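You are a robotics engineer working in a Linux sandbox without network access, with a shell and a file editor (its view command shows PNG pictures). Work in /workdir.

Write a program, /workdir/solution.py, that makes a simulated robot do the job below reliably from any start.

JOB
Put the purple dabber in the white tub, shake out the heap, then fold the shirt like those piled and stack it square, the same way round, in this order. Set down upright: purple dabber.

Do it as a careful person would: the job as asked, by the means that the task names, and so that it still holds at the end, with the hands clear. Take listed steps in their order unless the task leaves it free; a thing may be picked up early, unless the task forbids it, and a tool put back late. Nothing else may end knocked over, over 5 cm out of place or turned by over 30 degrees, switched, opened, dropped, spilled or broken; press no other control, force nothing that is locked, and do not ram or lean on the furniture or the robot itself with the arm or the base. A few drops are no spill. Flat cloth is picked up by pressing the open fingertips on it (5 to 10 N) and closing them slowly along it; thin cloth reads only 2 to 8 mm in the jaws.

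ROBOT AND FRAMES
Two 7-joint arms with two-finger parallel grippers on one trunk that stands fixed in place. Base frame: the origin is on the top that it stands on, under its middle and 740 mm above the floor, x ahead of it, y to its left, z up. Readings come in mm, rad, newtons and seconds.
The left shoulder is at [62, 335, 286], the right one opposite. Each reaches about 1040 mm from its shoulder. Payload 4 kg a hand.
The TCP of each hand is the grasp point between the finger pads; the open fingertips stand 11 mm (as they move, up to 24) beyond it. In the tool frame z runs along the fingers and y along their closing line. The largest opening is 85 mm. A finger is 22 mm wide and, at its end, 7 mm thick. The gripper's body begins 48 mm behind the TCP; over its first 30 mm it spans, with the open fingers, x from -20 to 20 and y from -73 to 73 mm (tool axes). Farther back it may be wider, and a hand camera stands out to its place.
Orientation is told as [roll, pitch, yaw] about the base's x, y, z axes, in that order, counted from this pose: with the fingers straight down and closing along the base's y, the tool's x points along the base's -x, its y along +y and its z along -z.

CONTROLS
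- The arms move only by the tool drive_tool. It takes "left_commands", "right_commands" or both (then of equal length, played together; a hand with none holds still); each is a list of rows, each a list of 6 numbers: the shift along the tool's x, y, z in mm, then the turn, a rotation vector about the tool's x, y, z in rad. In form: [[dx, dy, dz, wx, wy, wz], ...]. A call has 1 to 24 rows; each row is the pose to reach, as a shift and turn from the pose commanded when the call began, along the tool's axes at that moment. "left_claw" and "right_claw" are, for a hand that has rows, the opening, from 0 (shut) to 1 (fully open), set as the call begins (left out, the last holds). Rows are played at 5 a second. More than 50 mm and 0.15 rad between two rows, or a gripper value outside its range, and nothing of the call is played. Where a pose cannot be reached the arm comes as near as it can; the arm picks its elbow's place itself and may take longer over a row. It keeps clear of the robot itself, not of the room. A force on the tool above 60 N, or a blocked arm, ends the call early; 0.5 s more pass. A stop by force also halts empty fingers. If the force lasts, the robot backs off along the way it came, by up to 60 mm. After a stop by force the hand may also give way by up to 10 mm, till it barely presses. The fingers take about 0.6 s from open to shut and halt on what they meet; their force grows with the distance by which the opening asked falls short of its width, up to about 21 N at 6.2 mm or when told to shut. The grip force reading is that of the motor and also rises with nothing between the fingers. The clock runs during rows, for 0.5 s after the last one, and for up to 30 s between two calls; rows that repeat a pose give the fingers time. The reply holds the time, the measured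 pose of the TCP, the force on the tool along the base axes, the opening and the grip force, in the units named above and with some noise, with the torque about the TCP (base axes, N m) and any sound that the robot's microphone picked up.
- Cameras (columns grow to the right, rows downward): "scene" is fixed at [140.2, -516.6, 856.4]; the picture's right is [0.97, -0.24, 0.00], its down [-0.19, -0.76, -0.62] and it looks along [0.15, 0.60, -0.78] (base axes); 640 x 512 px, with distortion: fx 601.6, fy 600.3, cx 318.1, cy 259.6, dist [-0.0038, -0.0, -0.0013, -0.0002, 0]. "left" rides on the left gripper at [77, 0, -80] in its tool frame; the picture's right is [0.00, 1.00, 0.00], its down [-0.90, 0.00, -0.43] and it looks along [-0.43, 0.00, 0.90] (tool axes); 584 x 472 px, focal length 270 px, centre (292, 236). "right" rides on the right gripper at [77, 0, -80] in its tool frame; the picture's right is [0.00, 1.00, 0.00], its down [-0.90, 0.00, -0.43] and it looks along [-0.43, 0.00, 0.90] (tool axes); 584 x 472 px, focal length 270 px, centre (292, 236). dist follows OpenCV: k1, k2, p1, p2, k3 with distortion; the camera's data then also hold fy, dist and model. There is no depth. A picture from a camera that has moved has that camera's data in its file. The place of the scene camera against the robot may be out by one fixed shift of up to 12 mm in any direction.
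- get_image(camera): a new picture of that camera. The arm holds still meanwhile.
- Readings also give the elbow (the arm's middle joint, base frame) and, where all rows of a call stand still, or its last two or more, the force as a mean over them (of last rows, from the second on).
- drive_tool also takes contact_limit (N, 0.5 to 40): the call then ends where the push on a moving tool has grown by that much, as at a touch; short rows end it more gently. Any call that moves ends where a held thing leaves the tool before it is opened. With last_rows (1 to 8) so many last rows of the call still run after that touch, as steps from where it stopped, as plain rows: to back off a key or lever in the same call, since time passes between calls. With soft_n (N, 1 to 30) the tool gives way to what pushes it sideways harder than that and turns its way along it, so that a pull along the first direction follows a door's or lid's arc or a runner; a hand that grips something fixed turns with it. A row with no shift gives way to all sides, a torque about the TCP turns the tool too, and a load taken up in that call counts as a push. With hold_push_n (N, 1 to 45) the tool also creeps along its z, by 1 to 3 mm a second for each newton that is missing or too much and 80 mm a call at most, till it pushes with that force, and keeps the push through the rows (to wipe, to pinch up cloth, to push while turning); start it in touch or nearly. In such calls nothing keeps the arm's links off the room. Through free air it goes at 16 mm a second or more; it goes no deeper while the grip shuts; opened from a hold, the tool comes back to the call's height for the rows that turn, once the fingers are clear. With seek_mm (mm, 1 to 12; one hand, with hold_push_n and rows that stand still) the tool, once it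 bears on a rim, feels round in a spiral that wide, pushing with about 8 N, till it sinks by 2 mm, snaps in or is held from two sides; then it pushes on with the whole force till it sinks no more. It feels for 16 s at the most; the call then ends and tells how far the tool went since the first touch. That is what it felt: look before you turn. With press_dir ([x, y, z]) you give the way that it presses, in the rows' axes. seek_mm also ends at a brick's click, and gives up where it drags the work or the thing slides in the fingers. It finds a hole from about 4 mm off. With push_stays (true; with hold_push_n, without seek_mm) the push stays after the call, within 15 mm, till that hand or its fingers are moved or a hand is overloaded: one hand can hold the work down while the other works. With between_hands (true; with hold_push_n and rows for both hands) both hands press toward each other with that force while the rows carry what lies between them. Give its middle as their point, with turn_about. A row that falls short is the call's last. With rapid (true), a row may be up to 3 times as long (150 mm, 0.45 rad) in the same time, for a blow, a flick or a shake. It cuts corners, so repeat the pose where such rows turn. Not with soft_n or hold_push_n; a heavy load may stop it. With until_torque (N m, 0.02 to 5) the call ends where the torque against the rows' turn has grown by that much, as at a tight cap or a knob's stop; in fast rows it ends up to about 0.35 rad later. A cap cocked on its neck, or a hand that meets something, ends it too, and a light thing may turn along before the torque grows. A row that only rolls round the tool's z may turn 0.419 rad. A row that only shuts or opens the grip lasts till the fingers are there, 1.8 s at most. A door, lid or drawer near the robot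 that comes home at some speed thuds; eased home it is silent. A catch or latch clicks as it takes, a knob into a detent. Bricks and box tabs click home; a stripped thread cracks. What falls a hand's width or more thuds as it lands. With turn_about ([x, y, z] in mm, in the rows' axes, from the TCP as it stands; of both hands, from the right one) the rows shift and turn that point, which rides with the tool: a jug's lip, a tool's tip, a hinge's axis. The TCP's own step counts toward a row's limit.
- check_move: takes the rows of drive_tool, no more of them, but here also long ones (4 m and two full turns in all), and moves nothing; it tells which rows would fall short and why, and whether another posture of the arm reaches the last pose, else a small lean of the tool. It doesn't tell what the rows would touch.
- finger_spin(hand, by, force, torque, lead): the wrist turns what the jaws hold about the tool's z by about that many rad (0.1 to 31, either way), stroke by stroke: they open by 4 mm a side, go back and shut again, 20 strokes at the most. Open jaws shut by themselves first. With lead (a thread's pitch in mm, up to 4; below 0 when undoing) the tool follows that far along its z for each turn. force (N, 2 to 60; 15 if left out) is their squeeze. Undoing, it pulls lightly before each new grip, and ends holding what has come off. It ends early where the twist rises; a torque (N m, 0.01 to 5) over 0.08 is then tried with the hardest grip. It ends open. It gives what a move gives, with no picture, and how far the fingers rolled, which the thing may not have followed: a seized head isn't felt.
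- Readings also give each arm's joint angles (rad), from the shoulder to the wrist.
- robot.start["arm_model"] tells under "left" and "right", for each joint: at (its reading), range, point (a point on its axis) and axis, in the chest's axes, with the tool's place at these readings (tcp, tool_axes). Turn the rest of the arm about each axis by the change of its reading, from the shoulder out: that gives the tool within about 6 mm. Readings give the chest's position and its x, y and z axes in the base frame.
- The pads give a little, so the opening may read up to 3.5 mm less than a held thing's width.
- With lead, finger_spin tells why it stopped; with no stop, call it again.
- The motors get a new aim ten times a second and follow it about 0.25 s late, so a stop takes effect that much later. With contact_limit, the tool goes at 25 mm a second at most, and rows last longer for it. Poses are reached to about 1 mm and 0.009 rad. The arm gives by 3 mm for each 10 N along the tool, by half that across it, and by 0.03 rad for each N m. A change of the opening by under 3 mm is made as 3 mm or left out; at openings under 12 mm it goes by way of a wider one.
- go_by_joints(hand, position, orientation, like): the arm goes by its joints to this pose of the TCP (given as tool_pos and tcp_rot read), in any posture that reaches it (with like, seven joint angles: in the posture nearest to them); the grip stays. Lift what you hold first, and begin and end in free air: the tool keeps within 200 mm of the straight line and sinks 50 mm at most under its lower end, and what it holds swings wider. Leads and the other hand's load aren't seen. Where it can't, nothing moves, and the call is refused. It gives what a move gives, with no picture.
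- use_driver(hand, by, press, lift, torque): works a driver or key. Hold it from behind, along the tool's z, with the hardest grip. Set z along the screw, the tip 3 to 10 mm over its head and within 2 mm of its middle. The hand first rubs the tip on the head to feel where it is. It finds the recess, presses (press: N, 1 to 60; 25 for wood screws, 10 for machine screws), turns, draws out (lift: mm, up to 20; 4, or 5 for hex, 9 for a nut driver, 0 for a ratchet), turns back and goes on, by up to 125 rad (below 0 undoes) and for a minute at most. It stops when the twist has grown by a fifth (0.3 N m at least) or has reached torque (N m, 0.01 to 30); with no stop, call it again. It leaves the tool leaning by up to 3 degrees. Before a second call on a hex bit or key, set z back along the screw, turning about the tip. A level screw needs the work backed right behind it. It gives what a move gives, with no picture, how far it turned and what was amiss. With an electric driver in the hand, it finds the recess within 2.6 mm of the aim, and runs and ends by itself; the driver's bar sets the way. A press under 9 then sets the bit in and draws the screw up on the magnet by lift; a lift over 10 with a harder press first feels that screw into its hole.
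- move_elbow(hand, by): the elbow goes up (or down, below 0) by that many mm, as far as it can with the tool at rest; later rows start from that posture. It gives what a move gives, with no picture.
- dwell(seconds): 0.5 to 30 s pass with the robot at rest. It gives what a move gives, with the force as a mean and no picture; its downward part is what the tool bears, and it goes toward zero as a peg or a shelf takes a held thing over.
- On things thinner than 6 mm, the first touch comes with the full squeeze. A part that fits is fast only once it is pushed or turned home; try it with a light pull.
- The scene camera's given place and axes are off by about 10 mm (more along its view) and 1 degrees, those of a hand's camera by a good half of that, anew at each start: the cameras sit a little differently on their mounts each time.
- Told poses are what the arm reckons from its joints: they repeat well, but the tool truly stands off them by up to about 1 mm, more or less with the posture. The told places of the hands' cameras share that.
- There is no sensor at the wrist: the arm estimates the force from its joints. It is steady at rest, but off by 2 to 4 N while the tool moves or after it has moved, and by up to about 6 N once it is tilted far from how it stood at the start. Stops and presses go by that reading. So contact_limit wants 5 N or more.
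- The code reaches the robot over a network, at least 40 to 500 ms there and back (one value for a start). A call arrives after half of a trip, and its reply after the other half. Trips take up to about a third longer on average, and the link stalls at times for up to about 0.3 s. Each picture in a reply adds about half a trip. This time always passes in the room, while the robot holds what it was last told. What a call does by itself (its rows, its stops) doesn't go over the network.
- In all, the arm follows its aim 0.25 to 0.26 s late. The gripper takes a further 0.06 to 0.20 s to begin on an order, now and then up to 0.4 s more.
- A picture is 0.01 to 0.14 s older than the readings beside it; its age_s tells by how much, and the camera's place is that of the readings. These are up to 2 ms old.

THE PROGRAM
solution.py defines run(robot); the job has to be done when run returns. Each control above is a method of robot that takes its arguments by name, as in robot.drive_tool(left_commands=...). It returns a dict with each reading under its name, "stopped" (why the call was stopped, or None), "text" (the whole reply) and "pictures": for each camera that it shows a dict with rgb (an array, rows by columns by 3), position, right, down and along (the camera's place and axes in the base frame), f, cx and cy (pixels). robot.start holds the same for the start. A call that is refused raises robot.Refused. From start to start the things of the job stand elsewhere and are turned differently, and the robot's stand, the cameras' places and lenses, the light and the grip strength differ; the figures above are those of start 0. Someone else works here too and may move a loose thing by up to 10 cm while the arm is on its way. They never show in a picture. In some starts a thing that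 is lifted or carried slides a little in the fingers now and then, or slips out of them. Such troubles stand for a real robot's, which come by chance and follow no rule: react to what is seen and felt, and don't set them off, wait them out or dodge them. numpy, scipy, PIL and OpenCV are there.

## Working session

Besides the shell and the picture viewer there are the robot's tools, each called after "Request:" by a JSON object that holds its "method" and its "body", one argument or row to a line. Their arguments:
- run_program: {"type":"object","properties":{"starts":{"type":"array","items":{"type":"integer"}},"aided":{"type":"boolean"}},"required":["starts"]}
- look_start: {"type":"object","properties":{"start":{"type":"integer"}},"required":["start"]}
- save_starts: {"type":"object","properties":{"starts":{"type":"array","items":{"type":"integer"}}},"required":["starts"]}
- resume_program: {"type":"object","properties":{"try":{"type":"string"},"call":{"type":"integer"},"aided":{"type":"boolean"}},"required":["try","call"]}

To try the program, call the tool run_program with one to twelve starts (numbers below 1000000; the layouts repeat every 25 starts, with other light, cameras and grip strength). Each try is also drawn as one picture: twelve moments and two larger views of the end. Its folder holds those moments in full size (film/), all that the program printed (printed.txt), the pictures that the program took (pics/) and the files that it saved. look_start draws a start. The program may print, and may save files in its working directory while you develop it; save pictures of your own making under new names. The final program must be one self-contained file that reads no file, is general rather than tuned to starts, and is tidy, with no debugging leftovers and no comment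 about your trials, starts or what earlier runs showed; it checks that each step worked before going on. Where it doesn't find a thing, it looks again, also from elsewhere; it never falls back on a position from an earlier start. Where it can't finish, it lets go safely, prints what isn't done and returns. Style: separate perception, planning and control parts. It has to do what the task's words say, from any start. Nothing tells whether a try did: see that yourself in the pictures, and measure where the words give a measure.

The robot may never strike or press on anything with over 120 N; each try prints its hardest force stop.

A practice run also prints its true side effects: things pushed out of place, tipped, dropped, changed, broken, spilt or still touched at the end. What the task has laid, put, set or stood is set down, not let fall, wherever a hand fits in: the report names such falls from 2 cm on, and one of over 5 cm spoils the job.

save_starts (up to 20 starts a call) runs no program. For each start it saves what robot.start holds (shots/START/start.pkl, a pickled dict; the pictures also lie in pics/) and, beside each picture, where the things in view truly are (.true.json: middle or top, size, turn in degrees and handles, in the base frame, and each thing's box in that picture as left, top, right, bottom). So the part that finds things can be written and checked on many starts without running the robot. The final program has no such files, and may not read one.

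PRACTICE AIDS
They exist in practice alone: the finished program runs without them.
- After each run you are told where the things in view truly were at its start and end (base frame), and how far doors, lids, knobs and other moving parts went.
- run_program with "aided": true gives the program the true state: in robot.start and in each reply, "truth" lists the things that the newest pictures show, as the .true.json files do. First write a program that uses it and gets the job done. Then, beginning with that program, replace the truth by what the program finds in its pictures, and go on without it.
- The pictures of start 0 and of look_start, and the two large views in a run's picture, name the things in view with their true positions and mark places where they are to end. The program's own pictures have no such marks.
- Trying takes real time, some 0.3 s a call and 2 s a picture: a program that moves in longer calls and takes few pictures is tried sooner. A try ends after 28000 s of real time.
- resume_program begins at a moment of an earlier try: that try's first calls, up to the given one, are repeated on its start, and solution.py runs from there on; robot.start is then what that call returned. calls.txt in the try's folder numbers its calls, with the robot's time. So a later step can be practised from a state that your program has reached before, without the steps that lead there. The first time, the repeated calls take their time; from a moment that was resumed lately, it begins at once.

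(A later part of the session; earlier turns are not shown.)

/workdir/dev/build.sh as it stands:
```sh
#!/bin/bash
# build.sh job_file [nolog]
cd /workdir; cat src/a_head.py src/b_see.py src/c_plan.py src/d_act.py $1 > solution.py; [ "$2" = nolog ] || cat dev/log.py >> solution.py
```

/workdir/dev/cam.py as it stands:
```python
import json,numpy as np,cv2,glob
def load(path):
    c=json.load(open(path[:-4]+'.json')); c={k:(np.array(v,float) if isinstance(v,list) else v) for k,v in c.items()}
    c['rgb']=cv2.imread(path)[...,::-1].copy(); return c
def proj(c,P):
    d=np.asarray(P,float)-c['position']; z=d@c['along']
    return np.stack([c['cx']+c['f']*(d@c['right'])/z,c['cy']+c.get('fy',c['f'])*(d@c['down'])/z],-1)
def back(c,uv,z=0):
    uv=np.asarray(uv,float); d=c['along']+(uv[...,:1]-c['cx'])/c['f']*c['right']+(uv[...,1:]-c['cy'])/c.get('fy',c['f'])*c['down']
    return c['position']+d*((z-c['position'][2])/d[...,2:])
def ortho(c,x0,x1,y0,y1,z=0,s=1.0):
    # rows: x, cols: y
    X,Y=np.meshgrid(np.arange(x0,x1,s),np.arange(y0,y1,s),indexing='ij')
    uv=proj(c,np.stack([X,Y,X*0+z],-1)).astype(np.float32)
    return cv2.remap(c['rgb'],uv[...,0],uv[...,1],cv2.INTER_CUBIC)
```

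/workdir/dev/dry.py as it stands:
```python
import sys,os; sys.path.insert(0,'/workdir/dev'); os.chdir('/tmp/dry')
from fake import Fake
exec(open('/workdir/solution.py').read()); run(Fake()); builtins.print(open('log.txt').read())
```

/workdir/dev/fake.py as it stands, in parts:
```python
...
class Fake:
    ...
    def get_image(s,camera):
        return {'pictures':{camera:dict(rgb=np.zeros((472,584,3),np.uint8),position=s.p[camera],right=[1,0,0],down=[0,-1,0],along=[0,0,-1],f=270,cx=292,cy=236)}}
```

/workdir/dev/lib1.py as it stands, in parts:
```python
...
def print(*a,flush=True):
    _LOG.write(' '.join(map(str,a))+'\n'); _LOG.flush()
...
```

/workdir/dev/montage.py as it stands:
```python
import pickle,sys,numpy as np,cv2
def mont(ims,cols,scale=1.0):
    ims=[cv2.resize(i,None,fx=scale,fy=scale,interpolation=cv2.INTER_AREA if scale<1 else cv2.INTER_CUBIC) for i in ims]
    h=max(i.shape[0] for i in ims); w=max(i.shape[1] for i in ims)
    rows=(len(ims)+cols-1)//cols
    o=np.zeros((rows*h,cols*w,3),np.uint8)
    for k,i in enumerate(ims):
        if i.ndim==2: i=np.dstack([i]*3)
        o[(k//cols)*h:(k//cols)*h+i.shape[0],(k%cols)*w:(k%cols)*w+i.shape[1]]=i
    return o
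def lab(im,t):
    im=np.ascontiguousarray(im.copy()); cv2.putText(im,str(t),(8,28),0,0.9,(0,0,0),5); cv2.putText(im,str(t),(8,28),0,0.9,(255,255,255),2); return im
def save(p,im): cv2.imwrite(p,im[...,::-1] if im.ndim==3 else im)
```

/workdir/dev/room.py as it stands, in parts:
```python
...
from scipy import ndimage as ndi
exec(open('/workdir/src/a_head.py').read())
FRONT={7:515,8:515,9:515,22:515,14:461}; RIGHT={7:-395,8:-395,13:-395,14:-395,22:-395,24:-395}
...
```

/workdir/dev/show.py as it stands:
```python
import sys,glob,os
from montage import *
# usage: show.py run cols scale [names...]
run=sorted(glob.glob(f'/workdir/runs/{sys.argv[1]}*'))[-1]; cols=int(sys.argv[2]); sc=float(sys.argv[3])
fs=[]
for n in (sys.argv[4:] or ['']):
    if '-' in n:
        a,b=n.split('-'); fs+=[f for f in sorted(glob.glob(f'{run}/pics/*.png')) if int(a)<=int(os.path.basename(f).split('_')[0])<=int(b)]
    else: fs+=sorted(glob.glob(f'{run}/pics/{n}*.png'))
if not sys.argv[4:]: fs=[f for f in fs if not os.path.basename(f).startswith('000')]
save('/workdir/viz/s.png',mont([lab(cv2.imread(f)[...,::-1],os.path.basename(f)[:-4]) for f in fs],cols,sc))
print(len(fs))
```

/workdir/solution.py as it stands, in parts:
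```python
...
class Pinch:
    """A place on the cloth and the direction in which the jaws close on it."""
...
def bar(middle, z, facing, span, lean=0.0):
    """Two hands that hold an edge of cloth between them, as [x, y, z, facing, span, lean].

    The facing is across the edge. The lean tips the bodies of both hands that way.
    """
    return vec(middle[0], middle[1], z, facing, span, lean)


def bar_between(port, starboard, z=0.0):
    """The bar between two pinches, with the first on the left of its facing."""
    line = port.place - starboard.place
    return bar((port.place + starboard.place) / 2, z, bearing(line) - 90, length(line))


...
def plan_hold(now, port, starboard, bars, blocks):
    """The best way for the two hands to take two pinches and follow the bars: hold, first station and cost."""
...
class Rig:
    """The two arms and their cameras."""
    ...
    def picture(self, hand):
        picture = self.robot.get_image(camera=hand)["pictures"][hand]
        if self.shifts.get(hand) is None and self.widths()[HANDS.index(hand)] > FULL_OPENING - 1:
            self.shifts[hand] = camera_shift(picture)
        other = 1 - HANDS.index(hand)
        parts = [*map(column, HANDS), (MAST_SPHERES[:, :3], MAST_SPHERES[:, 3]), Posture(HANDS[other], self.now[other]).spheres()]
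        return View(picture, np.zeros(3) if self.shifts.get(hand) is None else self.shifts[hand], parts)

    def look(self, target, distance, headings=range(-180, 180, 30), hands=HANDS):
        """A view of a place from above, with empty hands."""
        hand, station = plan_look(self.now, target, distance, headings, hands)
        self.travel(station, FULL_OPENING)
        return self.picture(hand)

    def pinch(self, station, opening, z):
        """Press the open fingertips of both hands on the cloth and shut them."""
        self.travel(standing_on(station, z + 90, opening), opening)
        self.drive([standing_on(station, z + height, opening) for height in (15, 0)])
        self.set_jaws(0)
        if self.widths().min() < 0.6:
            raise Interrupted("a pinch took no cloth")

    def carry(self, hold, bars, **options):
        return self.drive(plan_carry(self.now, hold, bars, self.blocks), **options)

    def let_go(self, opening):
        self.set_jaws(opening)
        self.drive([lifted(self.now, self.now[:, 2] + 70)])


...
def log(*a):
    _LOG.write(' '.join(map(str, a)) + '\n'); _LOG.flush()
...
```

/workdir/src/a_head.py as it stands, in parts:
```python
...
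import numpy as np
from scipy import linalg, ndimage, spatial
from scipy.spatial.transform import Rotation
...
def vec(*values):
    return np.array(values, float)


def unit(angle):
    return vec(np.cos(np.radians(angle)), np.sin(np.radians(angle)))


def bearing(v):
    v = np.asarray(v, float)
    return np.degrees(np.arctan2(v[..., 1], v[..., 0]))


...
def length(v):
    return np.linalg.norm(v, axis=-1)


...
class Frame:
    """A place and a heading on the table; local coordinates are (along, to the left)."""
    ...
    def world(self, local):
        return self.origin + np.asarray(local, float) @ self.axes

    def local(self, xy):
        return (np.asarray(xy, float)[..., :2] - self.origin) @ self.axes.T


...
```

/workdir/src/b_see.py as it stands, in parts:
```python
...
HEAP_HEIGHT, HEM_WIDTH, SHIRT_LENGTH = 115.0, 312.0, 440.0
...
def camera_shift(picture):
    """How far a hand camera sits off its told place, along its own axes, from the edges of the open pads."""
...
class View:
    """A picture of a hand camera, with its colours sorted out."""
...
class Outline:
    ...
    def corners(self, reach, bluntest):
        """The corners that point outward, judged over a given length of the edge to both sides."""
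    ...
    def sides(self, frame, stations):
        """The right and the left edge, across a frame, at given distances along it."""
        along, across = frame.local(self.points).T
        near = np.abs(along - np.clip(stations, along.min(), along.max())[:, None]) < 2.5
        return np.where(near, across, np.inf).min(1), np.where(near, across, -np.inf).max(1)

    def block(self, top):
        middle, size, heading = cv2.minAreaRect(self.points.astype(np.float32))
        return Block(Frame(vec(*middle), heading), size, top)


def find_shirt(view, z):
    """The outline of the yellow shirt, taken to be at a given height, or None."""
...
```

View /workdir/viz/s.png

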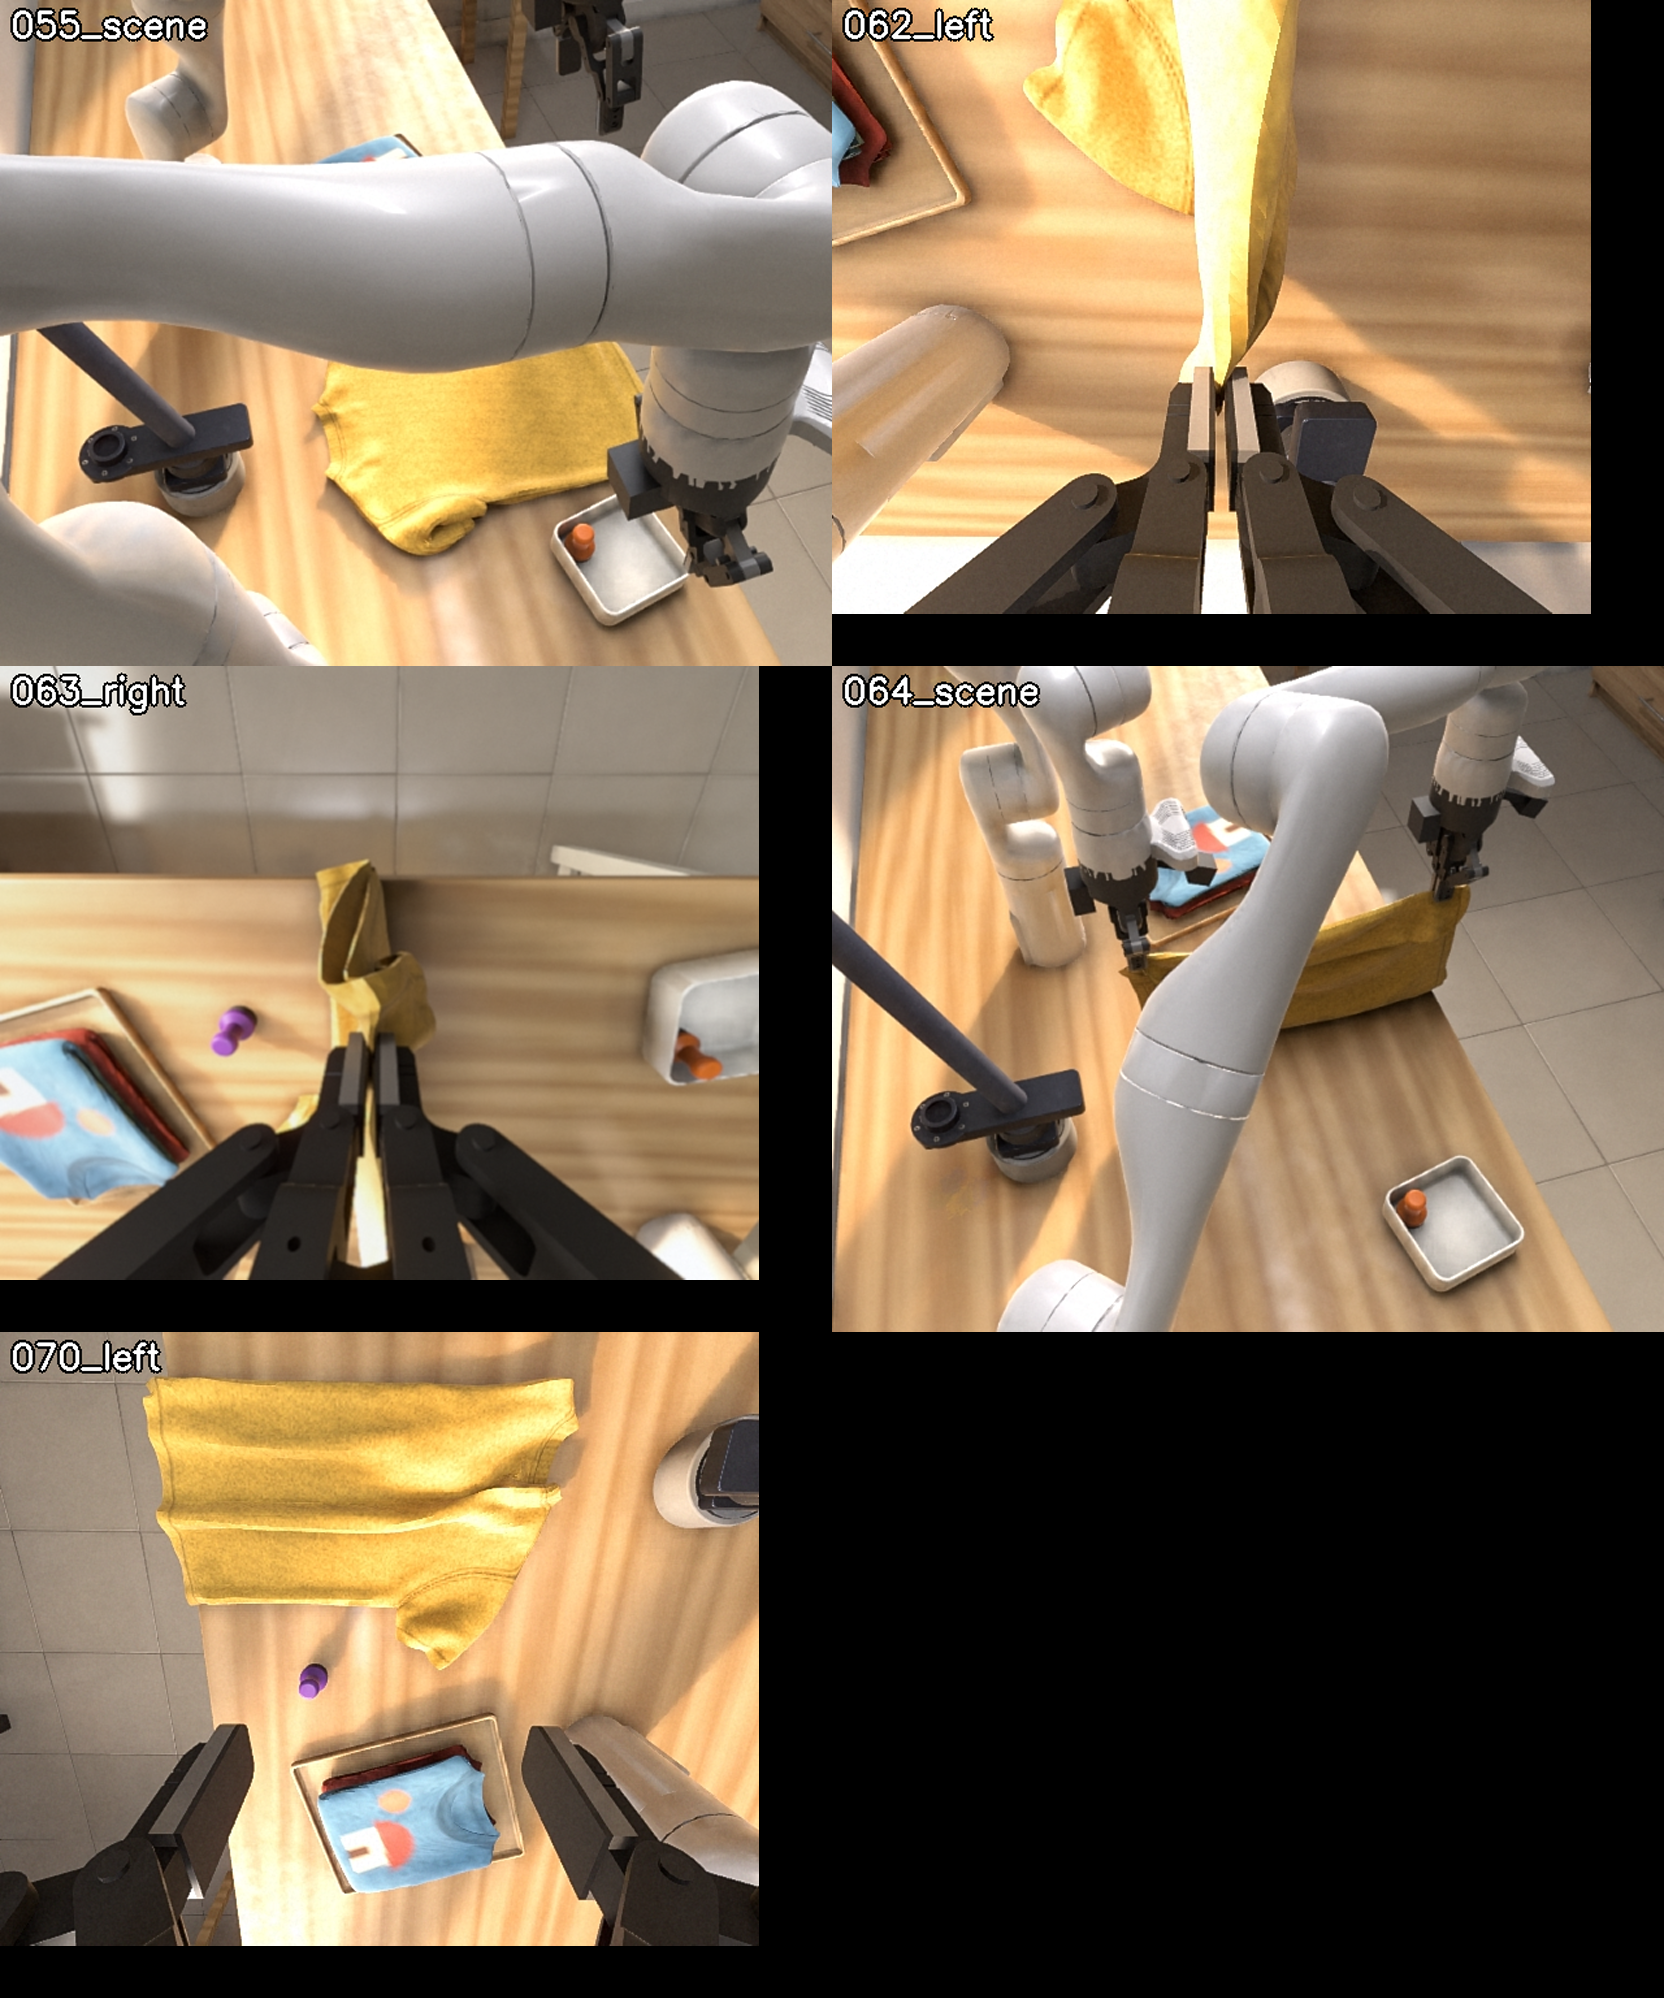

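```bash
cd /workdir && cat >> src/b_see.py <<'EOF'


def find_hem(outline):
    """The edge that looks most like the hem: its two corners and how badly it fits, in mm."""
    edge = spatial.cKDTree(outline.points)
    best = (None, None, np.inf)
    for a, b in itertools.permutations(outline.corners(36, 140), 2):
        width = length(b.place - a.place)
        frame = Frame((a.place + b.place) / 2, bearing(b.place - a.place) + 90)
        shape = np.vstack([np.linspace((0, -width / 2), (0, width / 2), 12),
                           *[np.linspace((20, side), (200, side), 8) for side in (-HEM_WIDTH / 2, HEM_WIDTH / 2)]])
        beyond = -frame.local(outline.points)[:, 0].min()
        misfit = edge.query(frame.world(shape))[0].mean() + abs(width - HEM_WIDTH + 10) / 8 + max(0, beyond - 20) / 3
        if misfit < best[2]:
            best = (a, b, misfit)
    return best


def align(outline, frame, reach, weights=(0.5, 0.5), offset=0.0):
    """A frame at the hem whose axis runs along a blend of the right and the left edge, plus an offset."""
    for _ in range(2):
        stations = np.arange(40, reach, 10.0)
        slope, start = stats.theilslopes(vec(*weights) @ outline.sides(frame, stations) + offset, stations)[:2]
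        frame = Frame(frame.world((0, start)), frame.heading + np.degrees(np.arctan(slope)))
        frame.origin = frame.world((np.median(outline.ends(frame, np.arange(-70, 71, 10))[0]), 0))
    return frame
EOF
python3 - <<'EOF'
s=open('/workdir/src/b_see.py').read()
s=s.replace('''    def block(self, top):''','''    def ends(self, frame, offsets):
        """The near and the far end, along a frame, at given distances to its left."""
        return self.sides(Frame(frame.origin, frame.heading - 90), -np.asarray(offsets, float))

    def block(self, top):''')
open('/workdir/src/b_see.py','w').write(s)
s=open('/workdir/src/a_head.py').read()
s=s.replace("ndimage, spatial","ndimage, spatial, stats")
open('/workdir/src/a_head.py','w').write(s)
EOF
cat > dev/x2.py <<'EOF'


def report(o, frame):
    st = np.arange(10, 450, 30.0)
    log('frame', frame, 'area', round(o.area), 'cut', o.cut, 'roof', None if o.roof is None else frame.local(o.roof))
    log('   sides', *o.sides(frame, st)); log('   ends', *o.ends(frame, np.arange(-90, 91, 15)))

def fold_under(rig, o, frame, side, height):
    t = side * 92
    near, far = (v[0] for v in o.ends(frame, [t]))
    hem, sh = (Pinch(frame.world((a, t)), frame.heading + 90) for a in (near + 24, far - 22))
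    a, b = (hem, sh)[::side]
    start = bar_between(a, b); m, facing, span = start[:2], start[3], start[4] + 3
    out = unit(facing)
    top = bar(m - out * (height - 12), height, facing, span)
    down = [bar(m + out * d, z, facing, span, l) for d, z, l in ((-110, 115, 5), (-30, 45, 20), (14, 14, 25))]
    hold, st, cost = plan_hold(rig.now, a, b, [top] + down, rig.blocks); log('hold', hold, st, cost)
    rig.pinch(st, 36, -0.5)
    rig.carry(hold, [start, bar(m - 10 * out, 25, facing, span), top], step=35)
    rig.carry(hold, [top] + down, step=30)
    rig.let_go(40)

def run(robot):
    rig = Rig(robot)
    pile = Frame(vec(300, 433), 17)
    o = find_shirt(rig.look(vec(345, 20), 540, (0,)), 3)
    a, b, misfit = find_hem(o); log(a, b, misfit)
    frame = align(o, Frame((a.place + b.place) / 2, bearing(b.place - a.place) + 90), 230); report(o, frame)
    fold_under(rig, o, frame, 1, 180)
    o = find_shirt(rig.look(frame.world((220, -40)), 420, (-90, 90)), 4)
    frame = align(o, frame, 380, (0, 1), -90); report(o, frame)
    fold_under(rig, o, frame, -1, 172)
    o = find_shirt(rig.look(frame.world((220, 0)), 340, (-90, 90)), 6)
    frame = align(o, frame, 380); report(o, frame)
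    tips = frame.local(o.points)[:, 0].max(); s = tips - 238
    r, l = (v[0] for v in o.sides(frame, np.array([s])))
    a, b = (Pinch(frame.world((s, t)), frame.heading) for t in (r + 18, l - 18))
    start = bar_between(a, b); m, facing, span = start[:2], start[3], start[4] + 2
    out = unit(facing)
    up = [bar(m - 10 * out, 25, facing, span), bar(m - 200 * out, 215, facing, span), bar(m - 215 * out, 310, facing, span)]
    down = [bar(pile.world((112 + d, 0)), 46 + z, pile.heading, span, l) for d, z, l in ((-240, 265, 0), (-240, 228, 0), (-120, 125, 12), (-40, 50, 28), (0, 20, 30))]
    hold, st, cost = plan_hold(rig.now, a, b, up + down, rig.blocks); log('hold', hold, st, cost)
    rig.pinch(st, 38, 0.5)
    rig.carry(hold, [start] + up, step=35)
    rig.picture('left'); rig.picture('right'); robot.get_image(camera='scene')
    rig.carry(hold, [up[-1], bar(pile.world((-60, -150)), 320, pile.heading, span)] + down[:1])
    rig.carry(hold, down, step=30)
    rig.let_go(47)
    o = find_shirt(rig.look(pile.origin, 300), 60); report(o, Frame(pile.world((115, 0)), pile.heading + 180))
    robot.get_image(camera='scene')
EOF
dev/build.sh dev/x2.py; python3 - <<'EOF'
import sys,glob; sys.path.insert(0,'/workdir/dev')
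from cam import load
import os; os.chdir('/tmp/dry')
exec(open('/workdir/solution.py').read())
for r in ('007','008'):
    c=load(sorted(glob.glob(f'/workdir/runs/{r}_start0/pics/*left.png'))[-1]); v=View(c,camera_shift(c),[])
    o=find_shirt(v,3); a,b,m=find_hem(o); builtins.print(a,b,m,o.cut)
    frame = align(o, Frame((a.place + b.place) / 2, bearing(b.place - a.place) + 90), 230); report(o, frame)
builtins.print(open('log.txt').read())
EOF
```

```text
Corner(place=array([ 405., -127.]), outward=np.float64(-42.29302878260936), angle=np.float64(108.35551801757919)) Corner(place=array([358., 172.]), outward=np.float64(59.26996449717069), angle=np.float64(104.18141484826356)) 7.266969950291787 True
Corner(place=array([ 559., -127.]), outward=np.float64(-41.42371950243921), angle=np.float64(122.30363432183842)) Corner(place=array([551., 169.]), outward=np.float64(49.78679910907033), angle=np.float64(122.50703699269178)) 8.683114621141048 True
frame Frame(origin=array([396.,  32.]), heading=np.float64(190.82113776900903)) area 73461 cut True roof None
   sides [-145. -147. -157. -157. -155. -153. -150. -102.   15.  106.  108.  108.  108.  108.  108.] [129. 159. 160. 155. 153. 150. 151. 151. 152. 148. 148. 148. 148. 148. 148.]
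   ends [ 1.  1. -0. -1. -1. -0.  0. -0.  0.  0.  2.  3.  5.] [222. 226. 231. 232. 227. 230. 244. 250. 256. 260. 265. 269. 274.]
frame Frame(origin=array([571.,  15.]), heading=np.float64(176.76600397586074)) area 127111 cut True roof None
   sides [-104. -153. -158. -159. -158. -156. -155. -154. -153. -185. -190. -187. -173. -123. -123.] [147. 159. 158. 157. 158. 158. 154. 157. 163. 183. 198. 197. 187. -60. -60.]
   ends [10.  9.  8.  4.  2.  1.  0. -1. -2. -3. -3. -4. -5.] [396. 396. 395. 394. 393. 392. 391. 385. 385. 384. 381. 387. 386.]
```

Request:
{"method": "resume_program", "body": {
  "try": "008_start0",
  "call": 39,
  "aided": true
}}

```text
start 0: the program ran to its end; ended at 159 s after 34 calls; force stops 0; side effects: none; picture: runs/024_start0/film.png
truly, at the start (base frame, mm): purple dabber middle [426.0, 232.0, 25.0], turned 113.0 degrees; dabber tub top [441.0, -231.0, 4.0], turned 102.0 degrees; yellow painting shirt middle [246.0, -223.0, 32.0], its own corners (two of the hem, then the upper outer ends) [[242.0, -174.0, 1.0], [267.0, -235.0, 1.0], [298.0, -294.0, 1.0], [184.0, -185.0, 1.0]], the middle of its top edge [270.0, -257.0, 34.0], 19% lying open; white tub middle [441.0, -231.0, 20.0], turned 102.0 degrees; orange dabber middle [405.0, -207.0, 29.0], turned 102.0 degrees
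truly, at the end (base frame, mm): purple dabber middle [426.0, 232.0, 25.0], turned 113.0 degrees; dabber tub top [441.0, -231.0, 4.0], turned 102.0 degrees; yellow painting shirt middle [323.0, 434.0, 61.0], its own corners (two of the hem, then the upper outer ends) [[238.0, 483.0, 54.0], [281.0, 345.0, 53.0], [283.0, 428.0, 57.0], [247.0, 433.0, 47.0]], the middle of its top edge [224.0, 378.0, 48.0], 31% lying open; folded blue painting shirt middle [300.0, 433.0, 35.0], turned 107.0 degrees; folded red painting shirt middle [294.0, 428.0, 14.0], turned 106.0 degrees; shirt tray middle [298.0, 430.0, 7.0], turned 107.0 degrees; orange dabber middle [405.0, -207.0, 29.0], turned 102.0 degrees; white tub middle [441.0, -231.0, 20.0], turned 102.0 degrees
```

```bash
cd /workdir && cut -c1-230 runs/024_start0/log.txt; python3 dev/show.py 024 3 1.05
```

```text
#1 travel<look<run t=75.6 (4s cpu 0) L(248 19 448) w84.8 F(1 0 1) j3=0.4 R(400 -361 225) w85.3 F(-3 1 1) j3=0.6  
#2 picture<look<run<run get_image {'camera': 'left'}
   truth {'centre': [351, 20, 5], 'corners': [[565, -132, 6], [552, 177, 2], [212, 193, 15], [210, -155, 12]], 'top_z': 34, 'own_corners': [[552, 177, 2], [565, -132, 6], [285, -149, 1], [265, 204, 1]], 'lies_open': 0.88, 'neck': 
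Corner(place=array([ 560., -131.]), outward=np.float64(-37.82024271646446), angle=np.float64(105.8468883319556)) Corner(place=array([546., 172.]), outward=np.float64(57.57403321291241), angle=np.float64(115.51303919249887)) 6.2176
frame Frame(origin=array([560.,  17.]), heading=np.float64(177.90303980781866)) area 130077 cut True roof None
   sides [-146. -157. -156. -159. -158. -157. -150. -147. -169. -186. -193. -182. -156.  -59.  -31.] [151. 159. 158. 156. 155. 152. 152. 158. 165. 188. 195. 194. 164. 108.  73.]
   ends [ 4.  3.  2.  2.  1.  1. -0. -1. -1. -2. -2. -3. -4.] [391. 395. 398. 408. 422. 417. 408. 406. 405. 407. 414. 420. 408.]
hold Hold(side=-1, turns=array([-180., -180.])) [[172. -61.   0.  -2.  -0.  -0.]
 [536. -74.   0.  -2.  -0.  -0.]] 0.019870922238553718
#3 travel<pinch<fold_under t=80.3 (9s cpu 1) L(172 -62 111) w36.0 F(1 -0 1) j3=0.3 R(534 -74 112) w36.4 F(-1 2 3) j3=0.4  
#4 pinch<fold_under<run t=81.6 (15s cpu 1) L(174 -63 25) w36.4 F(1 1 13) j3=0.2 R(535 -73 25) w36.8 F(-5 -0 7) j3=0.4  
#5 set_jaws<pinch<fold_under t=83.7 (32s cpu 1) L(174 -63 26) w3.6 F(1 1 13) j3=0.2 R(536 -73 27) w4.1 F(-2 0 9) j3=0.4  
#6 carry<fold_under<run t=86.5 (66s cpu 1) L(177 107 204) w3.6 F(0 -1 0) j3=0.4 R(541 94 205) w4.1 F(-1 2 0) j3=0.4  
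#7 carry<fold_under<run t=89.0 (101s cpu 1) L(171 -86 36) w3.6 F(0 0 0) j3=0.3 R(535 -98 37) w3.6 F(-2 0 1) j3=0.1  
#8 set_jaws<let_go<fold_under t=90.3 (111s cpu 1) L(170 -85 36) w40.5 F(0 0 1) j3=0.3 R(535 -98 37) w39.6 F(-1 0 0) j3=0.1  
#9 let_go<fold_under<run t=92.1 (114s cpu 1) L(170 -86 106) w40.5 F(1 1 -0) j3=0.3 R(535 -98 105) w39.6 F(-3 1 -0) j3=0.1  
#10 travel<look<run t=96.7 (119s cpu 1) L(341 155 328) w84.8 F(-1 -1 -2) j3=0.4 R(398 -315 224) w85.3 F(-1 1 1) j3=0.4  
#11 picture<look<run<run get_image {'camera': 'left'}
   truth {'centre': [351, 21, 7], 'corners': [[558, 155, 2], [235, 193, 9], [144, -74, 21], [579, -97, 4]], 'top_z': 25, 'own_corners': [[558, 155, 2], [574, -43, 0], [260, 54, 1], [256, 201, 1]], 'lies_open': 0.7, 'neck': [159, -
frame Frame(origin=array([577.,  -8.]), heading=np.float64(177.38056447348393)) area 105525 cut True roof None
   sides [-114. -160. -160. -158. -157. -155. -155. -154. -152. -192. -207. -208. -174. -119.  -20.] [91. 93. 92. 90. 89. 86. 89. 90. 91. 88. 89. 92. 96. 97. 92.]
   ends [  7.   5.   3.   3.   3.   2.   0.  -2.  -6.  -8.  -9. -11. -11.] [405. 407. 411. 415. 425. 434. 424. 419. 417. 417. 426. 433. 436.]
hold Hold(side=-1, turns=array([0., 0.])) [[550.  85.   0.  -3.  -0.  -0.]
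 [199. 101.   0.  -3.  -0.  -0.]] 0.4582081757596694
#12 travel<pinch<fold_under t=103.5 (128s cpu 1) L(550 86 112) w36.0 F(0 0 1) j3=0.6 R(197 101 113) w36.4 F(-2 1 1) j3=0.0  
#13 pinch<fold_under<run t=104.7 (132s cpu 1) L(551 85 25) w36.4 F(-2 1 7) j3=0.6 R(196 101 25) w36.4 F(-1 2 6) j3=0.0  
#14 set_jaws<pinch<fold_under t=110.4 (179s cpu 1) L(552 85 26) w5.2 F(0 1 10) j3=0.5 R(197 102 26) w5.2 F(-2 2 8) j3=0.0  
#15 carry<fold_under<run t=113.7 (227s cpu 1) L(545 -74 196) w4.3 F(-2 2 1) j3=0.6 R(188 -60 198) w3.2 F(-3 1 0) j3=0.1  
#16 carry<fold_under<run t=116.2 (255s cpu 1) L(551 110 36) w4.3 F(-0 -1 0) j3=0.2 R(197 124 38) w3.2 F(-3 1 1) j3=0.1  
#17 set_jaws<let_go<fold_under t=117.5 (264s cpu 1) L(552 110 36) w40.5 F(-0 -1 0) j3=0.2 R(197 124 38) w40.5 F(-3 1 1) j3=0.1  
#18 let_go<fold_under<run t=120.4 (267s cpu 1) L(551 110 106) w40.5 F(0 1 2) j3=-0.1 R(197 123 107) w40.5 F(-4 1 2) j3=0.1  
#19 travel<look<run t=125.4 (272s cpu 1) L(357 87 249) w85.3 F(2 2 -1) j3=-0.5 R(398 -379 223) w85.3 F(-4 3 2) j3=0.4  
#20 picture<look<run<run get_image {'camera': 'left'}
   truth {'centre': [352, 17, 9], 'corners': [[586, -71, 7], [576, 111, 14], [181, 126, 6], [147, -57, 16]], 'top_z': 28, 'own_corners': [[572, 52, 1], [575, -22, 0], [263, 58, 1], [221, 12, 6]], 'lies_open': 0.54, 'neck': [161, -
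frame Frame(origin=array([583.,  17.]), heading=np.float64(179.4282794180017)) area 82286 cut False roof None
   sides [ -97.  -96.  -95.  -94.  -95.  -95.  -95.  -95.  -94.  -96.  -99. -102. -105. -109.  -48.] [ 90.  93.  94.  94.  95.  95.  94.  96.  97.  98.  98. 100.  98.  97.  92.]
   ends [ -3.   1.  -0.   1.   4.   6.   5.   1.  -5.  -7.  -8. -11.  -4.] [415. 418. 424. 430. 439. 429. 423. 420. 419. 423. 429. 441. 432.]
hold Hold(side=1, turns=array([-180., -180.])) [[381.  96.   0. -91.   0.   3.]
 [379. -58.   0. -91.  -0.  -1.]] 15.800838807076495
#21 travel<pinch<run t=131.2 (278s cpu 2) L(380 97 113) w37.7 F(0 -1 0) j3=-0.4 R(377 -59 112) w38.4 F(-2 1 1) j3=0.4  
#22 pinch<run<run t=133.2 (286s cpu 2) L(380 97 26) w37.9 F(-1 -1 8) j3=-0.3 R(379 -58 26) w37.7 F(-2 1 12) j3=0.3  
#23 set_jaws<pinch<run t=138.8 (333s cpu 2) L(381 96 27) w6.4 F(0 0 9) j3=-0.3 R(379 -57 28) w6.9 F(-2 1 14) j3=0.3  
#24 carry<run<run t=142.5 (361s cpu 2) L(165 100 335) w4.3 F(-1 -1 -0) j3=-0.5 R(162 -59 335) w5.2 F(-2 2 0) j3=0.4  
#25 picture<run<run<<module> get_image {'camera': 'left'}
   truth {'centre': [165, 15, 219], 'corners': [[204, -79, 120], [203, 117, 138], [121, 121, 133], [123, -81, 135]], 'top_z': 330, 'own_corners': [[182, 73, 133], [182, -50, 118], [178, 33, 172], [167, 28, 146]], 'lies_open': 0.11
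#26 picture<run<run<<module> get_image {'camera': 'right'}
   truth {'centre': [161, 15, 219], 'corners': [[197, 117, 137], [113, 123, 135], [115, -80, 137], [198, -79, 118]], 'top_z': 330, 'own_corners': [[175, 74, 132], [176, -50, 117], [170, 33, 171], [157, 28, 146]], 'lies_open': 0.12
#27 run<run<<module><_run_code get_image {'camera': 'scene'}
   truth {'centre': [164, 15, 219], 'corners': [[202, -79, 119], [201, 117, 137], [119, 122, 133], [121, -81, 135]], 'top_z': 330, 'own_corners': [[180, 74, 133], [180, -50, 118], [175, 33, 171], [164, 28, 146]], 'lies_open': 0.11
#28 carry<run<run t=147.2 (412s cpu 2) L(154 469 336) w4.3 F(-1 -1 -0) j3=0.6 R(197 316 337) w4.8 F(-3 1 2) j3=0.4  
#29 carry<run<run t=151.4 (460s cpu 2) L(394 544 88) w4.1 F(-1 0 1) j3=0.7 R(428 381 89) w4.8 F(-4 1 1) j3=0.2  
#30 set_jaws<let_go<run t=152.7 (469s cpu 2) L(394 544 88) w46.8 F(-1 0 1) j3=0.7 R(428 381 89) w46.8 F(-4 1 1) j3=0.2  
#31 let_go<run<run t=154.5 (477s cpu 2) L(393 544 157) w46.8 F(1 1 0) j3=0.8 R(429 382 159) w46.8 F(-3 -2 1) j3=0.2  
#32 travel<look<run t=158.4 (480s cpu 2) L(256 505 210) w84.8 F(0 1 0) j3=1.0 R(397 50 225) w85.3 F(-2 1 2) j3=0.4  
#33 picture<look<run<run get_image {'camera': 'left'}
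   truth {'centre': [323, 434, 61], 'corners': [[438, 367, 55], [389, 559, 70], [196, 513, 58], [242, 312, 56]], 'top_z': 85, 'own_corners': [[238, 483, 54], [281, 345, 53], [283, 428, 57], [247, 433, 47]], 'lies_open': 0.31, 'nec
frame Frame(origin=array([410., 467.]), heading=197) area 42273 cut True roof None
   sides [-100.  -98. -101. -105. -110. -113. -109.  -29.  -26.  -26.  -26.  -26.  -26.  -26.  -26.] [ 68.  75.  82.  89.  96. 103. 108.  84.  80.  80.  80.  80.  80.  80.  80.]
   ends [-13. -14. -16. -16. -15. -14. -13. -13. -12. -13. -14.  31.  95.] [198. 202. 206. 211. 220. 219. 207. 202. 200. 201. 209. 221. 214.]
#34 run<run<<module><_run_code get_image {'camera': 'scene'}
   truth {'centre': [323, 434, 61], 'corners': [[438, 367, 55], [389, 559, 70], [196, 513, 58], [242, 312, 56]], 'top_z': 85, 'own_corners': [[238, 483, 54], [281, 345, 53], [283, 428, 57], [247, 433, 47]], 'lies_open': 0.31, 'nec
9
```

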